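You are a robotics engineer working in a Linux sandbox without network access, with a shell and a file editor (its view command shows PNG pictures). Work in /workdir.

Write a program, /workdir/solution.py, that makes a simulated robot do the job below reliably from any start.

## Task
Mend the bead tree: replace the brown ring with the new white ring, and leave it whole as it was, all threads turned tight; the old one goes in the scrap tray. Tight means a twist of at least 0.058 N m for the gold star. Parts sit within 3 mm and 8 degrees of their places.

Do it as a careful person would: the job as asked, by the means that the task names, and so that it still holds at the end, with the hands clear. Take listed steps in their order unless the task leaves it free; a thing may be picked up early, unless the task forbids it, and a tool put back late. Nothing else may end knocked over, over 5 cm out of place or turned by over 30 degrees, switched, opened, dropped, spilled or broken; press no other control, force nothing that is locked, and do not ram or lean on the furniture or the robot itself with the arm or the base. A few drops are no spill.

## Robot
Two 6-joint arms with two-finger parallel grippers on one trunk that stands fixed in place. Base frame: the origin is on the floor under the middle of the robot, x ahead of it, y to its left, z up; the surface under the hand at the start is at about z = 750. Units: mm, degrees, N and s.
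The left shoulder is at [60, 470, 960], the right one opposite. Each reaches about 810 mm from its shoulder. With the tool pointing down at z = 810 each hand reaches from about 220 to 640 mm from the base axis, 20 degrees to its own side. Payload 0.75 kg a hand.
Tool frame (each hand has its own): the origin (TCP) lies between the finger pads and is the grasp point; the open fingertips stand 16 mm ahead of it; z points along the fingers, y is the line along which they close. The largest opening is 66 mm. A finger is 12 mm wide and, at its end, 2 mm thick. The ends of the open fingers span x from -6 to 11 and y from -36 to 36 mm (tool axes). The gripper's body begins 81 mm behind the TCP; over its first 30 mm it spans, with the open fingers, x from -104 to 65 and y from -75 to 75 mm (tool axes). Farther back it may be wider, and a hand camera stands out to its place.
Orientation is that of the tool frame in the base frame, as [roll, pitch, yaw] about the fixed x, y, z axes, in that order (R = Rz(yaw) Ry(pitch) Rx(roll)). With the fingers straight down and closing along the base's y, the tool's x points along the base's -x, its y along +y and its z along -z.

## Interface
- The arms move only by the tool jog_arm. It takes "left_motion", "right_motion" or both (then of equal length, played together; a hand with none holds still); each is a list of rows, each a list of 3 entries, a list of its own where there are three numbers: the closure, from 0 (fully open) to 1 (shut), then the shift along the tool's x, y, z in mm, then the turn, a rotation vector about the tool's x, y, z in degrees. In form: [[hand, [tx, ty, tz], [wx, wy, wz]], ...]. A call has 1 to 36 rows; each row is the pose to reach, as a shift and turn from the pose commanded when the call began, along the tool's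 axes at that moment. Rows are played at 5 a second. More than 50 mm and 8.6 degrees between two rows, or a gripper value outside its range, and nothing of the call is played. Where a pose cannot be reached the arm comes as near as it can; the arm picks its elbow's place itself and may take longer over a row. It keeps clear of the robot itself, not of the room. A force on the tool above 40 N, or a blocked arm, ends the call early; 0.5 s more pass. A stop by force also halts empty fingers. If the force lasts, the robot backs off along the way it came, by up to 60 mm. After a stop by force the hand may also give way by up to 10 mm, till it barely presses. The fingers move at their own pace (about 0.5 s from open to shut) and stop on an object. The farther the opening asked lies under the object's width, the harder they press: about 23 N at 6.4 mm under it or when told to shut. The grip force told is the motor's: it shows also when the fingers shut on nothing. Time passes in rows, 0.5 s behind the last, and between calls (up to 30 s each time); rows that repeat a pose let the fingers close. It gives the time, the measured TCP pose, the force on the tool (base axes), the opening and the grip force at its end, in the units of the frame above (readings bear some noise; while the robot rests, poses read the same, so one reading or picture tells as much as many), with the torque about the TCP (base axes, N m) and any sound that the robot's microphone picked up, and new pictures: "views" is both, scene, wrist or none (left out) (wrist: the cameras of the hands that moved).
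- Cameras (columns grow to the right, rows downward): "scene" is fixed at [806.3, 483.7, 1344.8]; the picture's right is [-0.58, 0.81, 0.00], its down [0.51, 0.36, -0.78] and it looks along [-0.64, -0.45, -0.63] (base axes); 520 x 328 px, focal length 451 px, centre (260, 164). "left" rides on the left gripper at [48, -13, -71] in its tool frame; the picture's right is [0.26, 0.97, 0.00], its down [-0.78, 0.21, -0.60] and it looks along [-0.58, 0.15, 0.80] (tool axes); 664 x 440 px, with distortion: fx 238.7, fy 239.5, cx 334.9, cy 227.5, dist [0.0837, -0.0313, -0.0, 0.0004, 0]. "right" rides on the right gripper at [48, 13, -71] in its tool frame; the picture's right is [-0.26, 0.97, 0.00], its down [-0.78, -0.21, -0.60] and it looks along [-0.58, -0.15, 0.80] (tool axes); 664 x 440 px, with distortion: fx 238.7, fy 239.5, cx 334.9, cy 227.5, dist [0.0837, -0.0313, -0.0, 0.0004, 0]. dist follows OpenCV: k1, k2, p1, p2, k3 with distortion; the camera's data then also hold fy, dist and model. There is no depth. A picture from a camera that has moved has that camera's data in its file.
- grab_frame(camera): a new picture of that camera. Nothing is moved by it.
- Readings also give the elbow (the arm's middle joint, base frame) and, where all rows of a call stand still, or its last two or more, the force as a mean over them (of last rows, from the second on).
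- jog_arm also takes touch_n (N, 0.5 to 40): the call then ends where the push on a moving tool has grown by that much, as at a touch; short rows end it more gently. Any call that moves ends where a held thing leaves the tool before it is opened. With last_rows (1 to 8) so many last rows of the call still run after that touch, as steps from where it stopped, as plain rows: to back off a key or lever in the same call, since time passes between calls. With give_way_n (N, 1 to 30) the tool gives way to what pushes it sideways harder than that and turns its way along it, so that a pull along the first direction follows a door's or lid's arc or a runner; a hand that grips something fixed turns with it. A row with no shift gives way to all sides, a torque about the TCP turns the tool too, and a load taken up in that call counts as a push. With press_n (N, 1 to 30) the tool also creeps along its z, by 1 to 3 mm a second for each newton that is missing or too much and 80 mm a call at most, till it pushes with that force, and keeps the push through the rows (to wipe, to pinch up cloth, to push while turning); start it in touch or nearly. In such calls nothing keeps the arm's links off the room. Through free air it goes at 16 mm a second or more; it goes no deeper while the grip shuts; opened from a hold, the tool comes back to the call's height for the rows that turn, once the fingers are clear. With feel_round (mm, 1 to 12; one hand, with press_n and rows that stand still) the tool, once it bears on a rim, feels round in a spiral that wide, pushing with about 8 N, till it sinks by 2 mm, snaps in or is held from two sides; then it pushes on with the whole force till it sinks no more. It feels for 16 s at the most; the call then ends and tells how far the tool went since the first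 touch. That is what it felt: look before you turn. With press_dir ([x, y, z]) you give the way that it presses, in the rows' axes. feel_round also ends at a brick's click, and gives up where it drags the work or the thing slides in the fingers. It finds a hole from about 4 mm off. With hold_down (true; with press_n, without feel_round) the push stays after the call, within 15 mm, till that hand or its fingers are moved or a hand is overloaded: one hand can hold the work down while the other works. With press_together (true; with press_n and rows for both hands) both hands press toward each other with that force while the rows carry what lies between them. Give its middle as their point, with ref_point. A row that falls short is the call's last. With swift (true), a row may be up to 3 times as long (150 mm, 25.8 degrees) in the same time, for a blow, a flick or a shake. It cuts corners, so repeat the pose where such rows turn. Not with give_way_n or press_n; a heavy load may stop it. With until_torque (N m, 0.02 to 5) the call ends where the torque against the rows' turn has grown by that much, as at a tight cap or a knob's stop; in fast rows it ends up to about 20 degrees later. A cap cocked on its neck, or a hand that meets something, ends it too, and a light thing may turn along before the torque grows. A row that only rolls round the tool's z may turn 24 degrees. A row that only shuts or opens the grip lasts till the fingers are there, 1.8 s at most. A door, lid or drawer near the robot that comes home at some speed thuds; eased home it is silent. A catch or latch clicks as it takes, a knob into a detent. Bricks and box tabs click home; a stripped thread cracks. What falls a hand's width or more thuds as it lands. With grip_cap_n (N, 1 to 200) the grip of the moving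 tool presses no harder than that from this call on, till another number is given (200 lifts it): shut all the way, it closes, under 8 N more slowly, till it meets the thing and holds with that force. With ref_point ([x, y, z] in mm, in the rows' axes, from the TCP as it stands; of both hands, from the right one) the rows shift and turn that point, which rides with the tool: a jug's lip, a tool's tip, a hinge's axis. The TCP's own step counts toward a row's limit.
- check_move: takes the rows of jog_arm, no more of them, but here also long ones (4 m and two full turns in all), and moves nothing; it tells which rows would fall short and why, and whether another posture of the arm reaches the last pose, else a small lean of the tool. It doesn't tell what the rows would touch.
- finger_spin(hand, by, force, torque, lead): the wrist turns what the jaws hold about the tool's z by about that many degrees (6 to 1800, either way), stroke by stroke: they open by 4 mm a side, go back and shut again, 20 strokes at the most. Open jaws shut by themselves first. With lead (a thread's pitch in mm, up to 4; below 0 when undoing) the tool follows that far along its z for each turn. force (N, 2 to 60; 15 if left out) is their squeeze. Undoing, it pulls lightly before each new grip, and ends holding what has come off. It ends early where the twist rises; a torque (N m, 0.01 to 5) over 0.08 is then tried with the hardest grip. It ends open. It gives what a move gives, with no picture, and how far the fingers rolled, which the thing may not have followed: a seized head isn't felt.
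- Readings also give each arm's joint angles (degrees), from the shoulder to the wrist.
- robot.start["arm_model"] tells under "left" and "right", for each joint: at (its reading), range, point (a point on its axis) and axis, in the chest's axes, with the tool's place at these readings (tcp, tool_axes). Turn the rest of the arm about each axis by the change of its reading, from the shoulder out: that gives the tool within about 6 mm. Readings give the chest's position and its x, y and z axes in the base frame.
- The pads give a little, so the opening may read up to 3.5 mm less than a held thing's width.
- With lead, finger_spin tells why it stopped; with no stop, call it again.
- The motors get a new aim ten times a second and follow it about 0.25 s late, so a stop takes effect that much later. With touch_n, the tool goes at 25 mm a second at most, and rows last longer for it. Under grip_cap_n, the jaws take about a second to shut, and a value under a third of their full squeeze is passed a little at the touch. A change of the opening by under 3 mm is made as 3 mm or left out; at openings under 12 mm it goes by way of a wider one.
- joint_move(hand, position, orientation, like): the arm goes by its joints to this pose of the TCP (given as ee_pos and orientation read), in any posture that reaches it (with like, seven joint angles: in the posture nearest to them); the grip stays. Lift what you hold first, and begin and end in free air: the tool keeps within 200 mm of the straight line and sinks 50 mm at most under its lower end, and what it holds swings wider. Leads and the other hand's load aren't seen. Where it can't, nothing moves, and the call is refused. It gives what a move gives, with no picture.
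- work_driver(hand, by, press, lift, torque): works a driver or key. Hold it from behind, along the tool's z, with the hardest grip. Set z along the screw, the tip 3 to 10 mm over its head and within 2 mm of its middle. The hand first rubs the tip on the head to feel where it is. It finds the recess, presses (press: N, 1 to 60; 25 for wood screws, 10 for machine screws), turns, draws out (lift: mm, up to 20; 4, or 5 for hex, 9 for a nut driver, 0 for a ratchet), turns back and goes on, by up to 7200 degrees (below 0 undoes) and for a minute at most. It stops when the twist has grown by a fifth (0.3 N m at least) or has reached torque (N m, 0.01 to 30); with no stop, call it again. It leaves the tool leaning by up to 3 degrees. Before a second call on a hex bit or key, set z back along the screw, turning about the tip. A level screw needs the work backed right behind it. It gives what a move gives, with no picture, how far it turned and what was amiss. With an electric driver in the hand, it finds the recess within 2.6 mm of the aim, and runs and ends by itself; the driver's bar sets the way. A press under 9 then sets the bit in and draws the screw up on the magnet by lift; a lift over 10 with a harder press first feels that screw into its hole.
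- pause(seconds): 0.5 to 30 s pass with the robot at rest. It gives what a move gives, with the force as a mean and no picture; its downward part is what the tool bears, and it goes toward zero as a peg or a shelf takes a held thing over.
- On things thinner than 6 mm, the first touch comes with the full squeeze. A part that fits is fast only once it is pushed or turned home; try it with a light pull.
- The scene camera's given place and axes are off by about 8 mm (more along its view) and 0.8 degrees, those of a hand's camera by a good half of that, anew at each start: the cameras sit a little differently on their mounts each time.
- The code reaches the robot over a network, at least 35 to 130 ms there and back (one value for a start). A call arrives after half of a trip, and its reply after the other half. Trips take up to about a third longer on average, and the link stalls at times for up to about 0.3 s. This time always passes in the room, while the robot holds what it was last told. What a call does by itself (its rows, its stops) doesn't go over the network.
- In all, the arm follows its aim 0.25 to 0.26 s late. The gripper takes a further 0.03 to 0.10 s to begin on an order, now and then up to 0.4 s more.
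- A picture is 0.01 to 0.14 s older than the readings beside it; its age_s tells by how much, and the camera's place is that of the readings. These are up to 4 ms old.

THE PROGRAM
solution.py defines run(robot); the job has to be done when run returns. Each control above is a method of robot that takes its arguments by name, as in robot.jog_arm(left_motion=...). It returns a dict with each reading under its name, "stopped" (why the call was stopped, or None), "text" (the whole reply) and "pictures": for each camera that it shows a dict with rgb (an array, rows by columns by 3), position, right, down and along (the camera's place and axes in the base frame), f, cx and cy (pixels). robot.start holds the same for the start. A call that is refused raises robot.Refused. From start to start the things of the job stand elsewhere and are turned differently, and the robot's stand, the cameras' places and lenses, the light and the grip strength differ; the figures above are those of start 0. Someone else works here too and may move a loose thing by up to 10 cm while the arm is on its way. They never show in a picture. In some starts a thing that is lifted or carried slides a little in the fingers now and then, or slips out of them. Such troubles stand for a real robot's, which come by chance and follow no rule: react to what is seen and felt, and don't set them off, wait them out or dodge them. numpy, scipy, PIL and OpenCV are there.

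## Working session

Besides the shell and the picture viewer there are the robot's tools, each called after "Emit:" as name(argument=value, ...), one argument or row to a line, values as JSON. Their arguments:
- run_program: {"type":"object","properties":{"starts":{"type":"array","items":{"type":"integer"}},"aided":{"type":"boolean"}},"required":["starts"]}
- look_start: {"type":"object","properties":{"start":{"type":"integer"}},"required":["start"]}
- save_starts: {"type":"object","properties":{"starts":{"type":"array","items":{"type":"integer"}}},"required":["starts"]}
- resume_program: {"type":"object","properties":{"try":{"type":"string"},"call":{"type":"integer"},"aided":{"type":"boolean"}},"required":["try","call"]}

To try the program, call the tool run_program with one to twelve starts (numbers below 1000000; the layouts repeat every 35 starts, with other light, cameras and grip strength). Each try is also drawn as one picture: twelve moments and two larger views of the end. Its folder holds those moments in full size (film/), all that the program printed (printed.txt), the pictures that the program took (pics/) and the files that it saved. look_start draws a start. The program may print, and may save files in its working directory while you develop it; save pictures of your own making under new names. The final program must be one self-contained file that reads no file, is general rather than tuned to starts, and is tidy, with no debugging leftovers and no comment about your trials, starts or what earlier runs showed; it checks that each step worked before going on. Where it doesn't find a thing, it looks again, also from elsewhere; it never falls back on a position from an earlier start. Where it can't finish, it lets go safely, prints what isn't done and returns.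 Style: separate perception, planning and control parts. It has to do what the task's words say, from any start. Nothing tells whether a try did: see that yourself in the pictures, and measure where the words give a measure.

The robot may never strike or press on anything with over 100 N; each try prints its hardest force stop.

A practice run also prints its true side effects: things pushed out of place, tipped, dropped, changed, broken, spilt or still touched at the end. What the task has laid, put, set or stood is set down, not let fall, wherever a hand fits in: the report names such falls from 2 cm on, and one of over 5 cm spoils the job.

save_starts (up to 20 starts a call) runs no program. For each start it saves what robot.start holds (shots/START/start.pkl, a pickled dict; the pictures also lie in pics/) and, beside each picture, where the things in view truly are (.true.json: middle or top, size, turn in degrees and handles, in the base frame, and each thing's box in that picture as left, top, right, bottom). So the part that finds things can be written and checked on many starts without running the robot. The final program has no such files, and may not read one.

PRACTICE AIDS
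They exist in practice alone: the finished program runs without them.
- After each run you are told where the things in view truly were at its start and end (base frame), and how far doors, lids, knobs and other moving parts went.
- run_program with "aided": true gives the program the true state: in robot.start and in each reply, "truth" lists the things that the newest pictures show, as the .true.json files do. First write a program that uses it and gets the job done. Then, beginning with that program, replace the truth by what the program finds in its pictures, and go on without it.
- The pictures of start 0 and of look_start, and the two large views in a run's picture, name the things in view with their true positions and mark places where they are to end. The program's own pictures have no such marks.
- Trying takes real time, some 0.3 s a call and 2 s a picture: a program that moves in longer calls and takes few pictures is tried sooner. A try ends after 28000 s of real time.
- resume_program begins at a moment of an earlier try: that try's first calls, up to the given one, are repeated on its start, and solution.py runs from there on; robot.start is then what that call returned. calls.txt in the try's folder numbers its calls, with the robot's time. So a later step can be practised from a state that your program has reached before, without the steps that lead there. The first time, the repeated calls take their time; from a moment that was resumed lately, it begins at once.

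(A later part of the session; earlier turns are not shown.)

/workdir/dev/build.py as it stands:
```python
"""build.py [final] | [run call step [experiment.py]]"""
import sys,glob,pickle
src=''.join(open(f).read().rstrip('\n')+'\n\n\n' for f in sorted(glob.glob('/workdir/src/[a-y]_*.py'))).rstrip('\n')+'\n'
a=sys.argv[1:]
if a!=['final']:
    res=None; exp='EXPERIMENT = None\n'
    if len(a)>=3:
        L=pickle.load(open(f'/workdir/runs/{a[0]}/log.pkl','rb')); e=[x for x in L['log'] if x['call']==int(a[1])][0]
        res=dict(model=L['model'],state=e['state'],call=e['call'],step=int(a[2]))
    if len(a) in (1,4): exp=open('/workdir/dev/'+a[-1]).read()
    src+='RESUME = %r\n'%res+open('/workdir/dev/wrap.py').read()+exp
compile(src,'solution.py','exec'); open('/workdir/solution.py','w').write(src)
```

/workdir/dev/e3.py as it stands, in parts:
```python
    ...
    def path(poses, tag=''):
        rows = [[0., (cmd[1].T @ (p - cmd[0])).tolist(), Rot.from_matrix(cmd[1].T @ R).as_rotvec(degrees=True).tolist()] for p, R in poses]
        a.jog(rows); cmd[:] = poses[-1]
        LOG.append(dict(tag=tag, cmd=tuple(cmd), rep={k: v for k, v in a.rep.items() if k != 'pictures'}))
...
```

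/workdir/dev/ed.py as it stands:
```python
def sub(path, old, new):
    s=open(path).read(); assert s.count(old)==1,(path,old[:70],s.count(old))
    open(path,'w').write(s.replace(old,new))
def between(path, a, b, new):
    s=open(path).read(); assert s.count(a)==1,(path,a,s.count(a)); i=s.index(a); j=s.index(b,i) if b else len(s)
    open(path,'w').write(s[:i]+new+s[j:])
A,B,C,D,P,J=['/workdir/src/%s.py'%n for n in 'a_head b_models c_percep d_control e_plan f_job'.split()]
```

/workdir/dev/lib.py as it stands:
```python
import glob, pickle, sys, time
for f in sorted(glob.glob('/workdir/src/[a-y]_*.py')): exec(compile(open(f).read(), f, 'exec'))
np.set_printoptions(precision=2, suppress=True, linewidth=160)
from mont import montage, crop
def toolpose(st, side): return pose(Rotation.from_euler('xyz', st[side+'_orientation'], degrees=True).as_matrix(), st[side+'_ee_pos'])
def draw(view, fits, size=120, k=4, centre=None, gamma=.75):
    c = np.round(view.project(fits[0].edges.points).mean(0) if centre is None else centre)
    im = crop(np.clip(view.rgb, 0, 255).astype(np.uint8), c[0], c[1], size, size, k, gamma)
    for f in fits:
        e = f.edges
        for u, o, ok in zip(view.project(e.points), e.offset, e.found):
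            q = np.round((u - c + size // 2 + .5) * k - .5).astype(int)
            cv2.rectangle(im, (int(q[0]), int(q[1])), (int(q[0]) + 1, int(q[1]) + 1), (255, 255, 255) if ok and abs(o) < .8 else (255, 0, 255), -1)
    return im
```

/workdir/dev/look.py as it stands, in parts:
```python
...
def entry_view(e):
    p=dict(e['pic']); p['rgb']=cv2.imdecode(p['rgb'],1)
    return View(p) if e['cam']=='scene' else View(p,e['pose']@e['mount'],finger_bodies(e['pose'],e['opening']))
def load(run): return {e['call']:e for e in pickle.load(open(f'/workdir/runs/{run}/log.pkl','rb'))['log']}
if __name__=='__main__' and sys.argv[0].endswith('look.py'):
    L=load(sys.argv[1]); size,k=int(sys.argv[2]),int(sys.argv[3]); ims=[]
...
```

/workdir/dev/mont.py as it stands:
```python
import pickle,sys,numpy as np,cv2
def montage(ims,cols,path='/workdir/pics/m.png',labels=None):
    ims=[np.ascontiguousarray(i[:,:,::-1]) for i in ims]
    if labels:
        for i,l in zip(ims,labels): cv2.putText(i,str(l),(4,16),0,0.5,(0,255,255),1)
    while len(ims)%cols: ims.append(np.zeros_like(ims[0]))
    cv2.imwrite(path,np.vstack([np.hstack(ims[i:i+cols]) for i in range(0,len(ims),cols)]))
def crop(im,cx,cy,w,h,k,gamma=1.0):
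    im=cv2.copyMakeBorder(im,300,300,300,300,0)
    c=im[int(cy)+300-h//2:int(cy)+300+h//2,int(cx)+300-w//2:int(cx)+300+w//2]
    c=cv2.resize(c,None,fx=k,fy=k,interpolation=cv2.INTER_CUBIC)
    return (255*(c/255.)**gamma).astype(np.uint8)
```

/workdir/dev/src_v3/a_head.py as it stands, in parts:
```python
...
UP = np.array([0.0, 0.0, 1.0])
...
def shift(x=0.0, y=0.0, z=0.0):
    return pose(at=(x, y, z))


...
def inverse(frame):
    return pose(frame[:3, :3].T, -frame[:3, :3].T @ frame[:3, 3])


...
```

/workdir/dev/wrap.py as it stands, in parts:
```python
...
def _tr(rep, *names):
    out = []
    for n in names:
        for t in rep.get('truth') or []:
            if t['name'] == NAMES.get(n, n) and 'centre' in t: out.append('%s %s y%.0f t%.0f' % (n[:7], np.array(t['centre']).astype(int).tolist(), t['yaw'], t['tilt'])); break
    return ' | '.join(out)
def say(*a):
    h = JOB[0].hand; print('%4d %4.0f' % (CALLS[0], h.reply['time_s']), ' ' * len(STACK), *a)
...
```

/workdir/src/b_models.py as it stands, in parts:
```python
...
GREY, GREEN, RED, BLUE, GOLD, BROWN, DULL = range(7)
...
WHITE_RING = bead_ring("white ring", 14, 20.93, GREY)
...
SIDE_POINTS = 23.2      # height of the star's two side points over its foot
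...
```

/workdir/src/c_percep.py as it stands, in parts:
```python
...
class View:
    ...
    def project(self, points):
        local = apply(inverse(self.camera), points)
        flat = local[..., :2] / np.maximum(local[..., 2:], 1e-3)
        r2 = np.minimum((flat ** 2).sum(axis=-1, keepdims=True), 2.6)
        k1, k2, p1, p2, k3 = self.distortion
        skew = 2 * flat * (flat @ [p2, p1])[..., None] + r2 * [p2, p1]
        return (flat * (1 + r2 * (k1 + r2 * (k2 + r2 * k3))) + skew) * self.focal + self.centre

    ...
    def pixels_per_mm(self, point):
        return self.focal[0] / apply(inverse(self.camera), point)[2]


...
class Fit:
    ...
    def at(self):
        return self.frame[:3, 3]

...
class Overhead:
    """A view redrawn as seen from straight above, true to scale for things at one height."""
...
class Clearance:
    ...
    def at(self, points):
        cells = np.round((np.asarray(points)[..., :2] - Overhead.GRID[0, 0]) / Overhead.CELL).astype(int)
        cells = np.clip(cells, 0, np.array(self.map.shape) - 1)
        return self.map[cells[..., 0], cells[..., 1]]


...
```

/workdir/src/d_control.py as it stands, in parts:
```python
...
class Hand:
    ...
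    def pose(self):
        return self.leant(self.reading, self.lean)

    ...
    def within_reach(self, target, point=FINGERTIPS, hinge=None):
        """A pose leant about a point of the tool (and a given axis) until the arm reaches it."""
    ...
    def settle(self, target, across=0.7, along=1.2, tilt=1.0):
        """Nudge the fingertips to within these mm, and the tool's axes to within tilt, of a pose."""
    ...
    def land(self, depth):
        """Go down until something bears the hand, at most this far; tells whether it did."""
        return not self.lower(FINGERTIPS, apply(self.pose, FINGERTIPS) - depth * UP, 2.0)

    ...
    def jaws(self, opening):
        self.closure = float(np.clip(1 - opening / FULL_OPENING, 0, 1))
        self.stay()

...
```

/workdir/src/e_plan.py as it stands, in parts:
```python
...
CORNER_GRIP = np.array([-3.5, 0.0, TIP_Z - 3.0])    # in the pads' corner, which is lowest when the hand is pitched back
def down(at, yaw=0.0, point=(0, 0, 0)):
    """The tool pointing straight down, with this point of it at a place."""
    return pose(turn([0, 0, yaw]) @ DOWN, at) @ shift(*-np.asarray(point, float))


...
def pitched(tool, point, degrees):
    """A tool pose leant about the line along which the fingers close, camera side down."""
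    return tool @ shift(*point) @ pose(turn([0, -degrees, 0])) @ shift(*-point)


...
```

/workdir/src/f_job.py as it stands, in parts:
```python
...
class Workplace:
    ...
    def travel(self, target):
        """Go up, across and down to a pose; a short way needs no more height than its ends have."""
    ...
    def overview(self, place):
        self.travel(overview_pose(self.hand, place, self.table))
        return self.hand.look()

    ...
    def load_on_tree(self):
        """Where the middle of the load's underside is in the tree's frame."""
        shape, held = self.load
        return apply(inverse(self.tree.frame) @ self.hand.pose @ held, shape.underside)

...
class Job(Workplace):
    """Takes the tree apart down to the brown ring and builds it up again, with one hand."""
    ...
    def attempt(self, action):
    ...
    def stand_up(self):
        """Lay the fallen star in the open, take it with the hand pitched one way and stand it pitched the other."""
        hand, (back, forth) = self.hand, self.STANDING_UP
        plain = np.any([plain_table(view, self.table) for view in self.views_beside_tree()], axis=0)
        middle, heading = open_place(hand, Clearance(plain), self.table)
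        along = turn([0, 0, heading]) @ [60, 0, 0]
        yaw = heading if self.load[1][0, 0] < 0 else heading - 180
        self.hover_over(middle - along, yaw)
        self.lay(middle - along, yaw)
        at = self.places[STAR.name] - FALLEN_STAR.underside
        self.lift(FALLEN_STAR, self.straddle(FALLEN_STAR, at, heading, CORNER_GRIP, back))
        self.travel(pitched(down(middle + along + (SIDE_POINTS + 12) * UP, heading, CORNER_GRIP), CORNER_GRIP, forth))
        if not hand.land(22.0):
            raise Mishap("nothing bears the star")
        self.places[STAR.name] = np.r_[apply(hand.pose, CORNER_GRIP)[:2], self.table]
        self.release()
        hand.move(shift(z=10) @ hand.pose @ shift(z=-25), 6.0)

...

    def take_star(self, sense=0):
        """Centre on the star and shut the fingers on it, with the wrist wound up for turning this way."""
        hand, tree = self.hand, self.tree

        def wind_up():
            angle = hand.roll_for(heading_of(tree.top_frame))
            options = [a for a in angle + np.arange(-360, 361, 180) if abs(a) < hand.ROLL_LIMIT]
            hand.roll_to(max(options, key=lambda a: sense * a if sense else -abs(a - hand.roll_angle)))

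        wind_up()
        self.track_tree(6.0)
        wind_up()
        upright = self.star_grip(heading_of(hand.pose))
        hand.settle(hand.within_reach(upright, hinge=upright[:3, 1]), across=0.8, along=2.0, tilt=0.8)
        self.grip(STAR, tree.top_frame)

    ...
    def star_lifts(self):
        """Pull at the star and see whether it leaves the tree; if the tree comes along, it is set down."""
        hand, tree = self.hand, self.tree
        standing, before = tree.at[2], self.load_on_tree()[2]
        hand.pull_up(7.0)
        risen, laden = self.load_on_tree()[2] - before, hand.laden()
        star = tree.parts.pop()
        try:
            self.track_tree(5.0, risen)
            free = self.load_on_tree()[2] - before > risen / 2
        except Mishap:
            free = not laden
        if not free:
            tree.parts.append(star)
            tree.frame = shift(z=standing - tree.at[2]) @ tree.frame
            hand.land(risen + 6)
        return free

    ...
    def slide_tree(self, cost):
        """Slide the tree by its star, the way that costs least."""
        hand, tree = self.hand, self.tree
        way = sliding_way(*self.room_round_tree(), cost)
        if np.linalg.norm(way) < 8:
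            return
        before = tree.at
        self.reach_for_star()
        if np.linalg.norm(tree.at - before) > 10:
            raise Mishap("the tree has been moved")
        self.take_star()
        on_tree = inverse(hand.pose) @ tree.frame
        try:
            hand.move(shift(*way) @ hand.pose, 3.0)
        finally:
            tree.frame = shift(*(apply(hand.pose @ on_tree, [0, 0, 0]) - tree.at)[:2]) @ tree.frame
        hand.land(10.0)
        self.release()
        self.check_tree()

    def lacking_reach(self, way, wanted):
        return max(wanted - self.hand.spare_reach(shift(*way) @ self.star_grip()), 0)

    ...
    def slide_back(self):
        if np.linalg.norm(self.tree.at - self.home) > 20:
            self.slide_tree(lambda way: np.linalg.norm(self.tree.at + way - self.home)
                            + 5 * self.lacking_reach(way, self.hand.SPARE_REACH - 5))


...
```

```bash
cd /workdir && cp -r src dev/src_v4 && cat > /tmp/e1.py <<'E'
exec(open('/workdir/dev/ed.py').read())
sub(J,"""            free = self.load_on_tree()[2] - before > risen / 2
""","""            free = tree.at[2] - standing < 0.35 * risen < self.load_on_tree()[2] - before
""")
sub(J,"""        self.travel(pitched(down(middle + along + (SIDE_POINTS + 12) * UP, heading, CORNER_GRIP), CORNER_GRIP, forth))
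        if not hand.land(22.0):
""","""        self.travel(pitched(down(middle + along + (SIDE_POINTS + 18) * UP, heading, CORNER_GRIP), CORNER_GRIP, forth))
        if not hand.land(42.0):
""")
sub(J,'''    def take_star(self, sense=0):
        """Centre on the star and shut the fingers on it, with the wrist wound up for turning this way."""
''','''    def take_star(self, sense=0, way=(0, 0, 0)):
        """Centre on the star and shut the fingers on it, ready to turn it in this sense or to slide it this way."""
''')
sub(J,"""        hand.settle(hand.within_reach(upright, hinge=upright[:3, 1]), across=0.8, along=2.0, tilt=0.8)
""","""        leant = [inverse(end) @ hand.within_reach(end @ upright, hinge=upright[:3, 1]) for end in (shift(), shift(*way))]
        hand.settle(max(leant, key=lambda tool: tool[2, 2]), across=0.8, along=2.0, tilt=0.8)
""")
sub(J,"""        self.take_star()
        on_tree""","""        self.take_star(way=way)
        on_tree""")
sub(J,"""            self.slide_tree(lambda way: np.linalg.norm(self.tree.at + way - self.home)
                            + 5 * self.lacking_reach(way, self.hand.SPARE_REACH - 5))
""","""            self.slide_tree(lambda way: np.hypot(12, np.linalg.norm(self.tree.at + way - self.home))
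                            + 0.8 * self.lacking_reach(way, self.hand.SPARE_REACH))
""")
E
python3 /tmp/e1.py && cat > dev/exp.py <<'E'
def EXPERIMENT(robot):
    job = Job(robot); hand = job.hand
    job.attempt(job.prepare); hand = job.hand
    job.attempt(partial(job.fetch, WHITE_RING))
    rng = np.random.default_rng(int(job.tree.at[0] * 10))
    for k in range(6):
        off = np.array([rng.uniform(-35, 35), rng.uniform(25, 70) * rng.choice([-1, 1, 1])])
        job.travel(pitched(down([*(job.tree.at[:2] + off), job.table + 150], rng.uniform(-30, 30)), np.zeros(3), 0))
        hand.closure = 0.0; hand.robot.jog_arm(**{hand.side + '_motion': [[0.0, [0, 0, 0], [0, 0, 0]]] * 3}); hand.jaws(0)
        job.load = None; job.places[WHITE_RING.name] = np.r_[hand.pose[:2, 3], job.table]
        hand.jaws(66); job.overview(hand.pose[:2, 3])
        say('DROPPED', off, _tr(hand.reply, 'white ring', 'black marble plinth'), [(t['name'], np.round(t['centre']), t['tilt']) for t in hand.reply['truth'] if 'white' in t['name']])
        job.TRIES = 3
        job.attempt(partial(job.fetch, WHITE_RING))
        say('GOT', job.load[0].name, job.load[1][:3, 3])
E
python3 dev/build.py exp.py; python3 - <<'E'
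import json
for t in json.load(open('/workdir/shots/0/pics/000_scene.true.json')) if True else []:
    print(t if isinstance(t,str) else {k:t[k] for k in t if k in('name','centre','size','yaw')})
E
```

```text
time_s
things
```

Emit:
run_program(
  starts=[0,1,3,17],
  aided=true,
)

```text
start 0: the program ran to its end; ended at 189 s after 102 calls; force stops 0; side effects: none; picture: runs/035_start0/film.png
truly, at the start (base frame, mm): large green bead ring middle [490.0, 170.0, 788.0], turned -90.0 degrees; white ring middle [407.0, 318.0, 754.0], turned 30.0 degrees; red bead ring middle [490.0, 170.0, 806.0], turned -90.0 degrees; blue bead ring middle [490.0, 170.0, 815.0], turned -90.0 degrees; small green bead ring middle [490.0, 170.0, 824.0], turned -90.0 degrees; gold star middle [490.0, 170.0, 845.0], turned -90.0 degrees; brown ring middle [490.0, 170.0, 797.0], turned -90.0 degrees; scrap tray top [402.0, 128.0, 754.0], turned -95.0 degrees; scrap tray middle [402.0, 128.0, 760.0], turned -95.0 degrees; black marble plinth middle [490.0, 170.0, 793.0], turned -90.0 degrees; bead spoon middle [585.0, 80.0, 757.0], turned -85.0 degrees; tare key middle [594.0, 409.0, 768.0], slid to -0.0 (shut 0.0, open 2.0); bead sorting dish middle [620.0, 220.0, 763.0], turned -90.0 degrees; zip bag with fine gold chain middle [639.0, -158.0, 751.0], turned -90.0 degrees; steel weighing cup middle [660.0, 325.0, 770.0], turned -90.0 degrees; big-eye needle middle [734.0, 33.0, 860.0], turned -120.0 degrees
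truly, at the end (base frame, mm): large green bead ring middle [486.0, 139.0, 789.0], turned -91.0 degrees; white ring middle [475.0, 183.0, 774.0], turned 4.0 degrees; red bead ring middle [486.0, 139.0, 806.0], turned -91.0 degrees; blue bead ring middle [486.0, 139.0, 815.0], turned -91.0 degrees; small green bead ring middle [486.0, 138.0, 824.0], turned -92.0 degrees; gold star middle [485.0, 139.0, 845.0], turned -91.0 degrees; brown ring middle [486.0, 139.0, 798.0], turned -91.0 degrees; scrap tray top [402.0, 128.0, 754.0], turned -95.0 degrees; scrap tray middle [402.0, 128.0, 760.0], turned -95.0 degrees; black marble plinth middle [485.0, 139.0, 793.0], turned -93.0 degrees; bead spoon middle [585.0, 80.0, 757.0], turned -85.0 degrees; navy gift box lid middle [610.0, -335.0, 777.0], turned -90.0 degrees; navy gift box middle [610.0, -335.0, 765.0], turned -90.0 degrees; bead sorting dish middle [620.0, 220.0, 763.0], turned -90.0 degrees; big-eye needle middle [734.0, 33.0, 860.0], turned -120.0 degrees; zip bag with fine gold chain middle [639.0, -158.0, 751.0], turned -90.0 degrees
truly, parts that move: tare key slides from 0 (shut) to 2 (open) mm: -0 at the start, -0 to -0 on the way, -0 at the end
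17   29  find_loose:white ring
  19   34     ~ fit_loose white ring 1.00 [406.56 318.88 743.89] [0.68 0.39] 
  19   34  take_from_table:white ring
  23   42     ~ fit_loose white ring 1.00 [406.92 322.88 751.32] [-0.32 -0.29] 
  25   45     ~ fit_loose white ring 1.00 [407.2  322.6  751.38] [-0.89 -0.71] 
  27   48     ~ fit_loose white ring 0.98 [407.47 322.93 752.14] [-1.05 -0.59] 
  31   53   lowered False felt [1.02 0.57]
  32   54   grip 47.5 [ 2.34  0.   14.86] white r [407, 321, 755] y31 t0
  34   57     ~ fit_held white ring 0.99 [406.   326.95 765.39] [-0.16 -1.18] 
  41   71  DROPPED [-5.19 54.66] white r [486, 229, 774] y9 t0 | black m [490, 170, 793] y-90 t0 [('white ring', array([486., 229., 774.]), 0)]
  41   71  find_loose:white ring
  43   74     ~ fit_loose white ring 1.00 [486.   233.13 763.94] [-0.37  0.19] 
  43   74  take_from_table:white ring
  47   81     ~ fit_loose white ring 1.00 [486.24 234.25 770.89] [-0.88 -0.05] 
  49   84     ~ fit_loose white ring 1.00 [486.42 234.53 771.65] [-0.49 -0.05] 
  51   87     ~ fit_loose white ring 1.00 [486.87 234.43 770.29] [-0.63  0.01] 
  67  116   lowered False felt [1.71 0.97]
Trying again: the fingers missed the white ring
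  68  117  recover
  72  124   check_top
  74  127      ~ survey  0.06 [489.9  193.69 793.28] [-5.21 -0.36] 0.1 0.1 0.0 0.1 0.0 0.0
  74  127      ~ survey  0.08 [488.76 193.51 797.78] [-1.01  0.14] 0.2 0.1 0.0 0.0 0.0 0.1
  74  127  find_loose:white ring
Traceback (most recent call last):
  File "solution.py", line 1622, in pick_up
    self.take_from_table(*self.find_loose(shape))
                          ~~~~~~~~~~~~~~~^^^^^^^
  File "solution.py", line 2029, in g
    try: r = f(self, *a, **k)
             ~^^^^^^^^^^^^^^^
  File "solution.py", line 1533, in find_loose
    raise Trouble(f"the {shape.name} is not to be found")
<run_path>.Trouble: the white ring is not to be found

start 1: the program ran to its end; ended at 188 s after 105 calls; force stops 0; side effects: tree ring1 is still touched; picture: runs/035_start1/film.png
truly, at the start (base frame, mm): large green bead ring middle [390.0, 70.0, 788.0], turned -90.0 degrees; white ring middle [250.0, 236.0, 754.0], turned 118.0 degrees; red bead ring middle [390.0, 70.0, 806.0], turned -90.0 degrees; blue bead ring middle [390.0, 70.0, 815.0], turned -90.0 degrees; small green bead ring middle [390.0, 70.0, 824.0], turned -90.0 degrees; gold star middle [390.0, 70.0, 845.0], turned -90.0 degrees; brown ring middle [390.0, 70.0, 797.0], turned -90.0 degrees; scrap tray top [310.0, -80.0, 754.0], turned -90.0 degrees; tare key middle [494.0, 309.0, 768.0], slid to -0.0 (shut 0.0, open 2.0); scrap tray middle [310.0, -80.0, 760.0], turned -90.0 degrees; black marble plinth middle [390.0, 70.0, 793.0], turned -90.0 degrees; steel weighing cup middle [560.0, 225.0, 770.0], turned -90.0 degrees; bead sorting dish middle [520.0, 120.0, 763.0], turned -90.0 degrees; gram scale middle [548.0, 350.0, 761.0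], turned -90.0 degrees; bead spoon middle [485.0, -20.0, 757.0], turned -85.0 degrees; big-eye needle middle [634.0, -67.0, 860.0], turned -120.0 degrees
truly, at the end (base frame, mm): large green bead ring middle [390.0, 70.0, 788.0], turned -90.0 degrees; white ring middle [316.0, 169.0, 761.0], turned -159.0 degrees; red bead ring middle [390.0, 70.0, 806.0], turned -90.0 degrees; blue bead ring middle [390.0, 70.0, 815.0], turned -90.0 degrees; small green bead ring middle [390.0, 70.0, 824.0], turned -90.0 degrees; gold star middle [390.0, 70.0, 845.0], turned -90.0 degrees; brown ring middle [390.0, 70.0, 797.0], turned -90.0 degrees; scrap tray top [310.0, -80.0, 754.0], turned -90.0 degrees; black marble plinth middle [390.0, 70.0, 793.0], turned -90.0 degrees; bead sorting dish middle [520.0, 120.0, 763.0], turned -90.0 degrees; tare key middle [494.0, 309.0, 768.0], slid to -0.0 (shut 0.0, open 2.0); steel weighing cup middle [560.0, 225.0, 770.0], turned -90.0 degrees; scrap tray middle [310.0, -80.0, 760.0], turned -90.0 degrees; bead spoon middle [485.0, -20.0, 757.0], turned -85.0 degrees; gram scale middle [548.0, 350.0, 761.0], turned -90.0 degrees; navy gift box lid middle [510.0, -435.0, 777.0], turned -90.0 degrees
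truly, parts that move: tare key slides from 0 (shut) to 2 (open) mm: -0 at the start, -0 to -0 on the way, -0 at the end; zip bag with fine gold chain mouth turns from -60 (shut) to 60 (open) degrees: -0 at the start, -0 to -0 on the way, -0 at the end
e ring 0.52 [445.03  55.25 754.63] [1.07 0.54] 
  58  102     ~ fit_loose white ring 0.31 [371.94 157.71 735.1 ] [-0.1  10.71] 
  62  109     ~ fit_loose white ring 1.00 [376.15 153.82 749.13] [-6.66 -4.06] 
  62  109  take_from_table:white ring
  66  118     ~ fit_loose white ring 1.00 [374.85 156.84 760.85] [-5.68  5.77] 
  68  121     ~ fit_loose white ring 1.00 [374.64 156.84 761.42] [-6.65  9.55] 
  70  124     ~ fit_loose white ring 0.95 [374.54 156.78 762.43] [-6.72 13.57] 
  74  129   lowered True felt [0.6  0.03]
  75  130   grip 47.7 [ 2.32  0.   13.28] white r [373, 151, 765] y115 t32
  77  133     ~ fit_held white ring 1.00 [374.75 157.31 772.65] [-9.11 19.61] 
  80  141  spot [312.   168.   745.32]
  80  141  set_down
  83  148     ~ fit_held white ring 1.00 [314.11 168.52 785.06] [-3.18 -1.38] 
  83  148   lay
  85  151    lowered False felt [1.03 0.02]
Trying again: the white ring finds no level place
  85  151  recover
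  90  160  spot [316.   176.   745.32]
  90  160  set_down
  93  166     ~ fit_held white ring 1.00 [316.33 175.9  786.08] [-1.27 -0.65] 
  93  166   lay
  95  170    lowered False felt [1.03 0.2 ]
Trying again: the white ring finds no level place
  95  170  recover
  99  178  spot [316.   172.   745.32]
  99  178  set_down
 102  184     ~ fit_held white ring 1.00 [316.8  171.2  785.04] [-0.2  -0.79] 
 102  184   lay
 105  188    lowered False felt [1.29 0.29]
Trying again: the white ring finds no level place
Traceback (most recent call last):
  File "solution.py", line 2076, in run
    try: (EXPERIMENT or _run)(Spy(robot))
         ~~~~~~~~~~~~~~~~~~~~^^^^^^^^^^^^
  File "solution.py", line 2094, in EXPERIMENT
    job.attempt(partial(job.fetch, WHITE_RING))
    ~~~~~~~~~~~^^^^^^^^^^^^^^^^^^^^^^^^^^^^^^^^
  File "solution.py", line 1564, in attempt
    raise Trouble("it went wrong too often")
<run_path>.Trouble: it went wrong too often

start 3: the program ran to its end; ended at 242 s after 131 calls; force stops 0; side effects: none; picture: runs/035_start3/film.png
truly, at the start (base frame, mm): large green bead ring middle [490.0, 170.0, 788.0], turned -90.0 degrees; white ring middle [405.0, 178.0, 754.0], turned 151.0 degrees; red bead ring middle [490.0, 170.0, 806.0], turned -90.0 degrees; blue bead ring middle [490.0, 170.0, 815.0], turned -90.0 degrees; small green bead ring middle [490.0, 170.0, 824.0], turned -90.0 degrees; gold star middle [490.0, 170.0, 845.0], turned -90.0 degrees; brown ring middle [490.0, 170.0, 797.0], turned -90.0 degrees; scrap tray top [410.0, 20.0, 754.0], turned -90.0 degrees; scrap tray middle [410.0, 20.0, 760.0], turned -90.0 degrees; black marble plinth middle [490.0, 170.0, 793.0], turned -90.0 degrees; tare key middle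 [594.0, 409.0, 768.0], slid to -0.0 (shut 0.0, open 2.0); bead spoon middle [585.0, 80.0, 757.0], turned -85.0 degrees; bead sorting dish middle [620.0, 220.0, 763.0], turned -90.0 degrees; steel weighing cup middle [660.0, 325.0, 770.0], turned -90.0 degrees; zip bag with fine gold chain middle [639.0, -158.0, 751.0], turned -90.0 degrees; gram scale middle [648.0, 450.0, 761.0], turned -90.0 degrees
truly, at the end (base frame, mm): large green bead ring middle [490.0, 170.0, 788.0], turned -90.0 degrees; white ring middle [499.0, 212.0, 789.0], turned 83.0 degrees; red bead ring middle [490.0, 170.0, 806.0], turned -90.0 degrees; blue bead ring middle [490.0, 170.0, 815.0], turned -90.0 degrees; small green bead ring middle [490.0, 170.0, 824.0], turned -90.0 degrees; gold star middle [490.0, 170.0, 845.0], turned -90.0 degrees; brown ring middle [490.0, 170.0, 797.0], turned -90.0 degrees; scrap tray top [410.0, 20.0, 754.0], turned -90.0 degrees; scrap tray middle [410.0, 20.0, 760.0], turned -90.0 degrees; black marble plinth middle [490.0, 170.0, 793.0], turned -90.0 degrees; bead spoon middle [585.0, 80.0, 757.0], turned -85.0 degrees; navy gift box lid middle [610.0, -335.0, 777.0], turned -90.0 degrees; navy gift box middle [610.0, -335.0, 765.0], turned -90.0 degrees; bead sorting dish middle [620.0, 220.0, 763.0], turned -90.0 degrees; big-eye needle middle [734.0, 33.0, 860.0], turned -120.0 degrees; pearl stringing needle middle [742.0, 39.0, 831.0], turned -120.0 degrees
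truly, parts that move: tare key slides from 0 (shut) to 2 (open) mm: -0 at the start, -0 to -0 on the way, -0 at the end; zip bag with fine gold chain mouth turns from -60 (shut) to 60 (open) degrees: -0 at the start, -0 to -0 on the way, -0 at the end
 0.94 -0.6 ] 
  90  157     ~ fit_loose white ring 0.89 [411.02 249.06 750.39] [ 1.62 -0.68] 
  93  160   lowered True felt [0.78 0.29]
  94  162   grip 47.9 [ 1.52  0.   14.69] white r [408, 250, 755] y-155 t0
  96  165     ~ fit_held white ring 0.88 [407.68 247.11 762.82] [ 1.52 -1.15] 
  96  165  GOT white ring [ 2.13  0.2  14.46]
 103  182  DROPPED [11.94 44.79] white r [499, 212, 789] y83 t43 | black m [490, 170, 793] y-90 t0 [('white ring', array([499., 212., 789.]), 43)]
 103  182  find_loose:white ring
 105  185     ~ fit_loose white ring 0.22 [510.94 213.81 731.93] [0.88 3.62] 
 107  188     ~ fit_loose white ring 0.22 [525.35 213.86 732.73] [1.42 6.02] 
 107  188     ~ fit_loose white ring 0.39 [539.1  153.01 747.35] [8.73 0.72] 
 109  192     ~ fit_loose white ring 0.22 [503.93 210.57 739.47] [-0.22  0.33] 
 113  199     ~ fit_loose white ring 0.22 [518.3  211.52 745.66] [2.18 4.61] 
 113  199     ~ fit_loose white ring 0.43 [548.09 153.35 726.04] [5.15 0.12] 
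 115  203     ~ fit_loose white ring 0.24 [513.24 210.32 741.87] [-0.51  2.15] 
 115  203     ~ fit_loose white ring 0.35 [526.72 142.54 735.99] [-1.04 -1.11] 
 117  206     ~ fit_loose white ring 0.33 [509.19 204.21 755.63] [-7.77  2.27] 
 117  206     ~ fit_loose white ring 0.19 [513.71 109.55 744.25] [0.31 0.45] 
 119  211     ~ fit_loose white ring 0.30 [529.56 202.61 758.59] [ 2.42 -3.78] 
 123  220     ~ fit_loose white ring 0.52 [553.45 220.17 750.76] [-1.25 -0.52] 
Traceback (most recent call last):
  File "solution.py", line 1622, in pick_up
    self.take_from_table(*self.find_loose(shape))
                          ~~~~~~~~~~~~~~~^^^^^^^
  File "solution.py", line 2029, in g
    try: r = f(self, *a, **k)
             ~^^^^^^^^^^^^^^^
  File "solution.py", line 1533, in find_loose
    raise Trouble(f"the {shape.name} is not to be found")
<run_path>.Trouble: the white ring is not to be found

start 17: the program ran to its end; ended at 327 s after 184 calls; force stops 0; side effects: tree ring1 is still touched; picture: runs/035_start17/film.png
truly, at the start (base frame, mm): large green bead ring middle [390.0, 20.0, 788.0], turned -90.0 degrees; white ring middle [405.0, 157.0, 754.0], turned -101.0 degrees; red bead ring middle [390.0, 20.0, 806.0], turned -90.0 degrees; blue bead ring middle [390.0, 20.0, 815.0], turned -90.0 degrees; small green bead ring middle [390.0, 20.0, 824.0], turned -90.0 degrees; gold star middle [390.0, 20.0, 845.0], turned -90.0 degrees; brown ring middle [390.0, 20.0, 797.0], turned -90.0 degrees; scrap tray top [310.0, -130.0, 754.0], turned -90.0 degrees; scrap tray middle [310.0, -130.0, 760.0], turned -90.0 degrees; black marble plinth middle [390.0, 20.0, 793.0], turned -90.0 degrees; bead spoon middle [485.0,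 -70.0, 757.0], turned -85.0 degrees; tare key middle [494.0, 259.0, 768.0], slid to -0.0 (shut 0.0, open 2.0); big-eye needle middle [634.0, -117.0, 860.0], turned -120.0 degrees; bead sorting dish middle [520.0, 70.0, 763.0], turned -90.0 degrees; steel weighing cup middle [560.0, 175.0, 770.0], turned -90.0 degrees; pearl stringing needle middle [642.0, -111.0, 831.0], turned -120.0 degrees
truly, at the end (base frame, mm): large green bead ring middle [392.0, 20.0, 788.0], turned -90.0 degrees; white ring middle [311.0, 105.0, 768.0], turned 23.0 degrees; red bead ring middle [392.0, 20.0, 806.0], turned -90.0 degrees; blue bead ring middle [392.0, 20.0, 815.0], turned -90.0 degrees; small green bead ring middle [392.0, 20.0, 824.0], turned -90.0 degrees; gold star middle [392.0, 20.0, 845.0], turned -90.0 degrees; brown ring middle [392.0, 20.0, 797.0], turned -90.0 degrees; scrap tray top [310.0, -130.0, 754.0], turned -90.0 degrees; black marble plinth middle [392.0, 20.0, 793.0], turned -90.0 degrees; bead sorting dish middle [520.0, 70.0, 763.0], turned -90.0 degrees; tare key middle [494.0, 259.0, 768.0], slid to -0.0 (shut 0.0, open 2.0); scrap tray middle [310.0, -130.0, 760.0], turned -90.0 degrees; steel weighing cup middle [560.0, 175.0, 770.0], turned -90.0 degrees; bead spoon middle [485.0, -70.0, 757.0], turned -85.0 degrees; gram scale middle [548.0, 300.0, 761.0], turned -90.0 degrees; navy gift box lid middle [510.0, -485.0, 777.0], turned -90.0 degrees
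truly, parts that move: tare key slides from 0 (shut) to 2 (open) mm: -0 at the start, -0 to -0 on the way, -0 at the end
65.]), 31)]
 139  242  find_loose:white ring
 141  245     ~ fit_loose white ring 1.00 [350.63  75.64 750.5 ] [ 7.45 -1.83] 
 141  245     ~ fit_loose white ring 0.35 [433.42  -0.48 733.13] [ 4.65 -4.05] 
 141  245  take_from_table:white ring
 145  253     ~ fit_loose white ring 0.98 [350.6   72.04 761.15] [-4.42 12.72] 
 147  256     ~ fit_loose white ring 0.80 [350.46  72.26 762.65] [-8.26  9.6 ] 
 149  259     ~ fit_loose white ring 0.65 [350.89  72.08 762.61] [-13.83   7.63] 
 153  265   lowered True felt [ 0.45 -0.37]
 154  266   grip 45.6 [ 1.41  0.   11.79] white r [353, 77, 766] y-19 t32
 156  269     ~ fit_held white ring 1.00 [351.83  73.26 773.83] [-28.23   1.37] 
 159  276  spot [304.    96.   748.17]
 159  276  set_down
 162  283     ~ fit_held white ring 0.96 [306.08  94.71 788.07] [-1.4 -1.7] 
 162  283   lay
 165  288    lowered False felt [1.26 0.52]
Trying again: the white ring finds no level place
 165  288  recover
 170  298  spot [304.   104.   748.17]
 170  298  set_down
 173  305     ~ fit_held white ring 0.96 [303.12 102.78 787.24] [ 0.12 -0.54] 
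 173  305   lay
 175  308    lowered False felt [1.09 0.33]
Trying again: the white ring finds no level place
 175  308  recover
 179  317  spot [308.   104.   748.17]
 179  317  set_down
 182  324     ~ fit_held white ring 0.95 [309.08 102.91 788.55] [-0.04 -0.41] 
 182  324   lay
 184  327    lowered False felt [1.01 0.26]
Trying again: the white ring finds no level place
Traceback (most recent call last):
  File "solution.py", line 2076, in run
    try: (EXPERIMENT or _run)(Spy(robot))
         ~~~~~~~~~~~~~~~~~~~~^^^^^^^^^^^^
  File "solution.py", line 2094, in EXPERIMENT
    job.attempt(partial(job.fetch, WHITE_RING))
    ~~~~~~~~~~~^^^^^^^^^^^^^^^^^^^^^^^^^^^^^^^^
  File "solution.py", line 1564, in attempt
    raise Trouble("it went wrong too often")
<run_path>.Trouble: it went wrong too often
```

```bash
cd /workdir && grep -h "DROPPED" runs/035_*/printed.txt | cut -c1-130; cat > /tmp/v.py <<'E'
import sys; sys.path.insert(0,'/workdir/dev')
from look import *
ims=[];labs=[]
for run,calls in (('035_start0',[43,51,74]),('035_start1',[62,70,77]),('035_start3',[105,109,113]),('035_start17',[141,149,156])):
    L=load(run)
    for c in calls:
        e=L[c]; v=entry_view(e)
        t=[t for t in e['truth'] if 'white' in t['name']]
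        u=v.project(np.array(t[0]['centre'])) if t else np.array([330,260])
        ims.append(crop(np.clip(v.rgb,0,255).astype(np.uint8),u[0],u[1],200,200,2,.75)); labs.append(run[4:]+' %d'%c)
montage(ims,3,labels=labs)
E
python3 /tmp/v.py
```

```text
  41   71  DROPPED [-5.19 54.66] white r [486, 229, 774] y9 t0 | black m [490, 170, 793] y-90 t0 [('white ring', array([486., 229.
  52   93  DROPPED [-15.13  61.93] white r [372, 151, 765] y115 t32 | black m [390, 70, 793] y-90 t0 [('white ring', array([372., 
  41   76  DROPPED [ -4.95 -48.02] white r [387, -34, 774] y-81 t0 | black m [390, 20, 793] y-90 t0 [('white ring', array([387., -
  65  120  DROPPED [-21.8   49.54] white r [350, 68, 765] y9 t31 | black m [389, 20, 793] y-91 t0 [('white ring', array([350.,  68
 139  242  DROPPED [-22.38  55.94] white r [352, 77, 765] y-19 t31 | black m [392, 20, 793] y-90 t0 [('white ring', array([352.,  
  45   77  DROPPED [-24.82  66.77] white r [448, 242, 764] y159 t28 | black m [490, 170, 793] y-90 t0 [('white ring', array([448.,
 103  182  DROPPED [11.94 44.79] white r [499, 212, 789] y83 t43 | black m [490, 170, 793] y-90 t0 [('white ring', array([499., 21
```

View /workdir/pics/m.png

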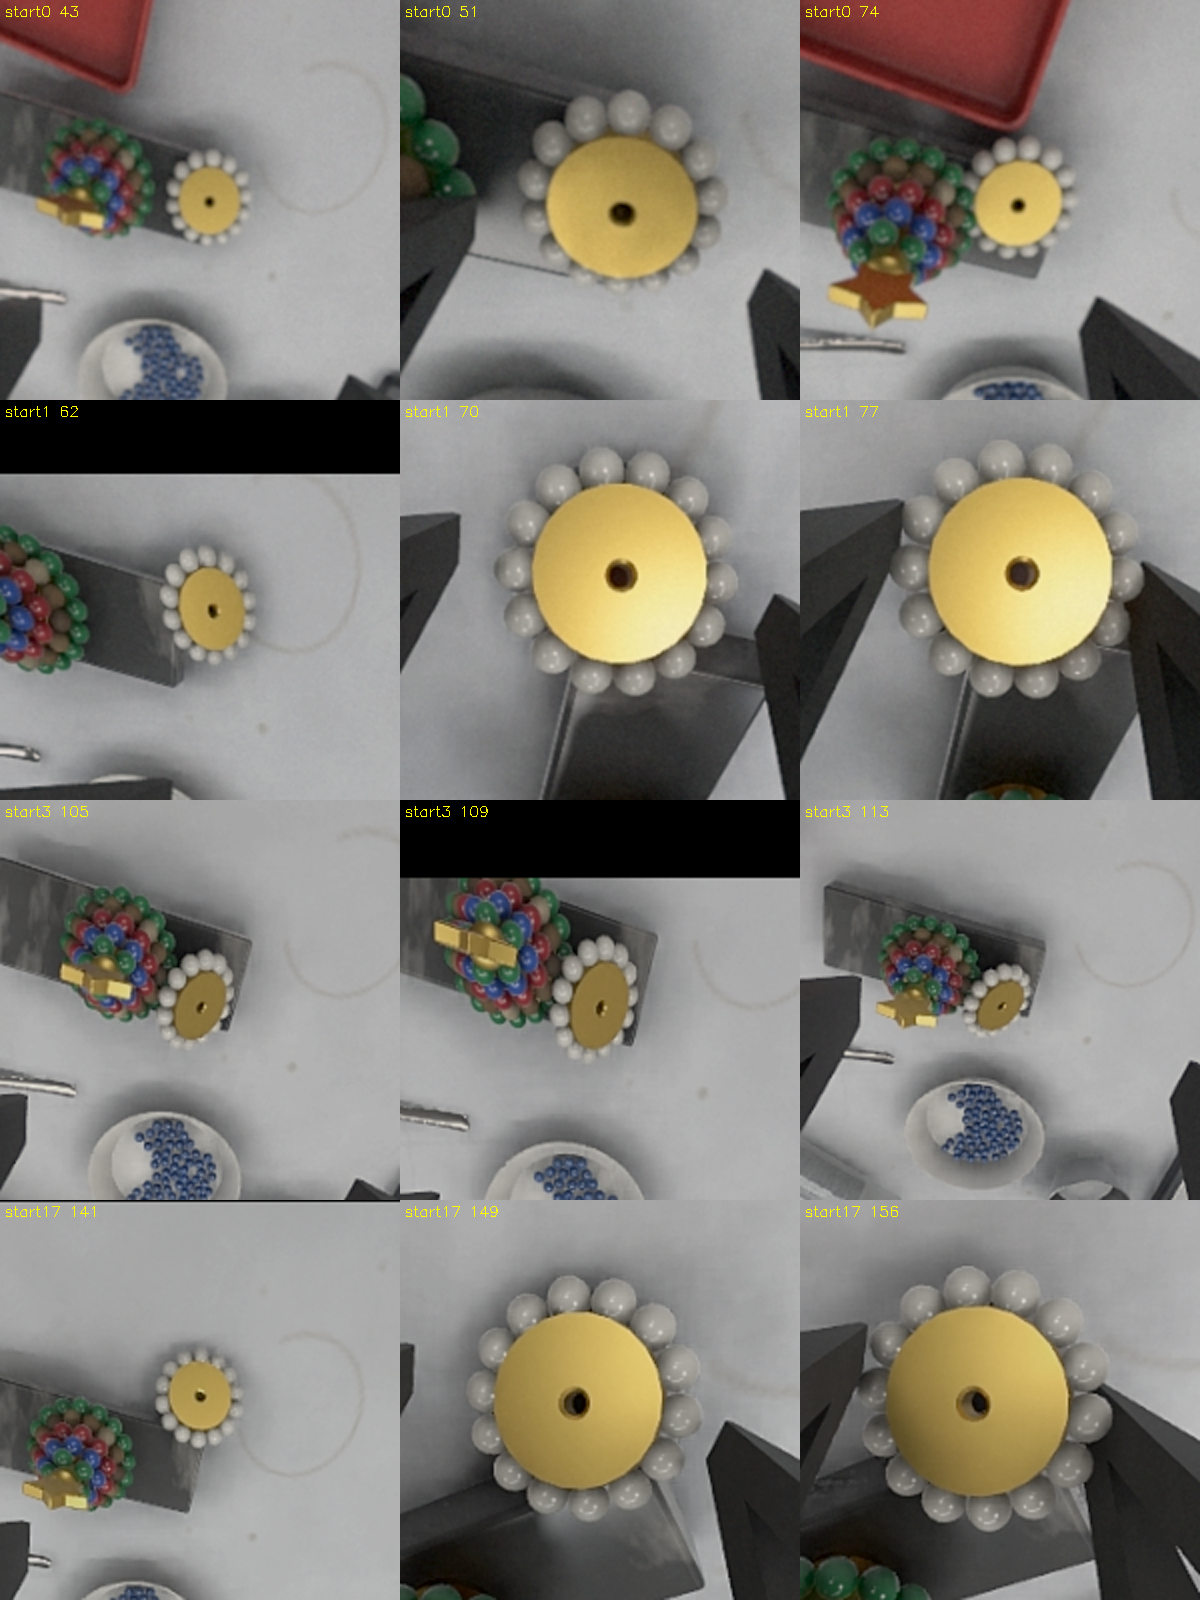

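```bash
cd /workdir && cat dev/lib.py | head -30; cat > dev/t_gold.py <<'E'
import sys,glob; sys.path.insert(0,'/workdir/dev')
from look import *
from multiprocessing import Pool
def patches(view,height):
    above=Overhead(view,height)
    solid=cv2.morphologyEx((above.colours[GOLD]>0.5).astype(np.uint8),cv2.MORPH_OPEN,np.ones((3,3)))
    _,_,stats,mid=cv2.connectedComponentsWithStats(solid)
    return [(Overhead.GRID[0,0]+2*m[::-1],a*4) for m,a in zip(mid[1:],stats[1:,cv2.CC_STAT_AREA]) if a*4>=36]
def one(run):
    out=[]
    for c,e in load(run).items():
        if e['cam']=='scene' or e['pose'][2,3]<960 or c<15 or not e['truth']: continue
        v=entry_view(e); T=[t for t in e['truth'] if 'centre' in t]
        tree=np.array(e['state']['frame'])[:3,3]
        for p,a in patches(v,760.):
            u=v.project(np.r_[p,760.]); d=[np.linalg.norm(v.project(np.array(t['centre'],float))-u)/v.pixels_per_mm(np.r_[p,760.]) for t in T]
            k=int(np.argmin(d)); out.append((run,c,T[k]['name'],d[k],a,np.linalg.norm(p-tree[:2]),u))
    return out
if __name__=='__main__':
    runs=[r.split('/')[-1] for r in sorted(glob.glob('/workdir/runs/03[45]_*'))]
    R=sum(Pool(4).map(one,runs),[]); pickle.dump(R,open('/tmp/gold.pkl','wb'))
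    import collections; D=collections.defaultdict(list)
    for r in R: D[r[2] if r[3]<30 else 'far from '+r[2]].append(r)
    for n,l in sorted(D.items()): print(n,len(l),'area',np.percentile([r[4] for r in l],[0,10,50,90,100]).round(),'dist to tree',np.percentile([r[5] for r in l],[0,50,100]).round())
E
python3 dev/t_gold.py
```

```text
import glob, pickle, sys, time
for f in sorted(glob.glob('/workdir/src/[a-y]_*.py')): exec(compile(open(f).read(), f, 'exec'))
np.set_printoptions(precision=2, suppress=True, linewidth=160)
from mont import montage, crop
def toolpose(st, side): return pose(Rotation.from_euler('xyz', st[side+'_orientation'], degrees=True).as_matrix(), st[side+'_ee_pos'])
def draw(view, fits, size=120, k=4, centre=None, gamma=.75):
    c = np.round(view.project(fits[0].edges.points).mean(0) if centre is None else centre)
    im = crop(np.clip(view.rgb, 0, 255).astype(np.uint8), c[0], c[1], size, size, k, gamma)
    for f in fits:
        e = f.edges
        for u, o, ok in zip(view.project(e.points), e.offset, e.found):
            q = np.round((u - c + size // 2 + .5) * k - .5).astype(int)
            cv2.rectangle(im, (int(q[0]), int(q[1])), (int(q[0]) + 1, int(q[1]) + 1), (255, 255, 255) if ok and abs(o) < .8 else (255, 0, 255), -1)
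    return im
big zip bag with gold chain 3 area [1484. 1485. 1488. 1565. 1584.] dist to tree [319. 319. 321.]
black marble plinth 8 area [  36.  747. 1798. 1897. 1908.] dist to tree [ 6. 20. 30.]
blue bead ring 81 area [ 36.  92. 264. 444. 492.] dist to tree [ 21. 196. 282.]
brown ring 22 area [ 632.  774. 1220. 1945. 2000.] dist to tree [ 20. 131. 232.]
far from bead sorting dish 3 area [ 400.  418.  488. 1074. 1220.] dist to tree [298. 305. 322.]
far from bead spoon 3 area [ 588.  693. 1112. 1522. 1624.] dist to tree [307. 312. 381.]
far from big-eye needle 6 area [ 468.  482. 1032. 1606. 1620.] dist to tree [311. 332. 375.]
far from blue bead ring 24 area [  176.  1381. 11926. 24025. 24932.] dist to tree [299. 458. 500.]
far from brown ring 9 area [  36.   46.   64.  302. 1208.] dist to tree [ 26.  27. 165.]
far from display board 9 area [  172.   188.  5568. 20794. 23472.] dist to tree [394. 488. 522.]
far from empty bead pot lid 4 area [22084. 22128. 22368. 22605. 22648.] dist to tree [481. 481. 482.]
far from gold star 34 area [  112.  4450. 21762. 25847. 25872.] dist to tree [ 32. 471. 484.]
far from gram scale 57 area [ 3608.  7182. 15992. 24525. 25748.] dist to tree [384. 484. 516.]
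far from large green bead ring 1 area [36. 36. 36. 36. 36.] dist to tree [31. 31. 31.]
far from pearl stringing needle 4 area [ 192.  565. 1450. 1506. 1524.] dist to tree [310. 311. 313.]
far from red bead ring 8 area [ 2536.  4756.  6490. 13959. 14544.] dist to tree [400. 438. 489.]
far from scrap tray 14 area [ 172.  588. 1154. 1351. 1364.] dist to tree [162. 184. 364.]
far from small green bead ring 16 area [  156.   164.  3418. 24940. 25328.] dist to tree [ 60. 258. 479.]
far from steel weighing cup 4 area [ 2360.  3405.  6368. 15603. 19336.] dist to tree [473. 481. 484.]
far from tare key 12 area [ 1164.  3038.  8192. 13025. 21656.] dist to tree [419. 475. 508.]
far from white ring 13 area [   48.   166. 22940. 23535. 23560.] dist to tree [ 69. 472. 474.]
far from yellow polishing cloth 22 area [ 4088.  6066.  6824. 15609. 19728.] dist to tree [394. 413. 475.]
far from zip bag with fine gold chain 10 area [ 356.  712. 1408. 1683. 1964.] dist to tree [269. 333. 455.]
far from zip bag with fine gold chain mouth 6 area [1404. 1424. 1550. 1750. 1768.] dist to tree [315. 365. 408.]
far from zip bag with silver chain 3 area [588. 601. 652. 655. 656.] dist to tree [302. 304. 326.]
gold star 202 area [  92.  264.  520. 7264. 9156.] dist to tree [ 19. 122. 392.]
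large green bead ring 46 area [  36.   36.   36. 1008. 1876.] dist to tree [ 3. 10. 46.]
red bead ring 55 area [ 36. 484. 536. 798. 824.] dist to tree [ 31. 218. 262.]
scrap tray 12 area [ 260.  696. 1174. 1216. 1228.] dist to tree [129. 171. 217.]
small green bead ring 98 area [ 36.  76. 100. 200. 680.] dist to tree [ 20. 149. 256.]
white ring 165 area [  316.   888.  1052.  1226. 19056.] dist to tree [  9. 109. 313.]
yellow polishing cloth 12 area [11552. 20762. 25234. 25296. 25304.] dist to tree [466. 485. 489.]
zip bag with silver chain 1 area [444. 444. 444. 444. 444.] dist to tree [301. 301. 301.]
```

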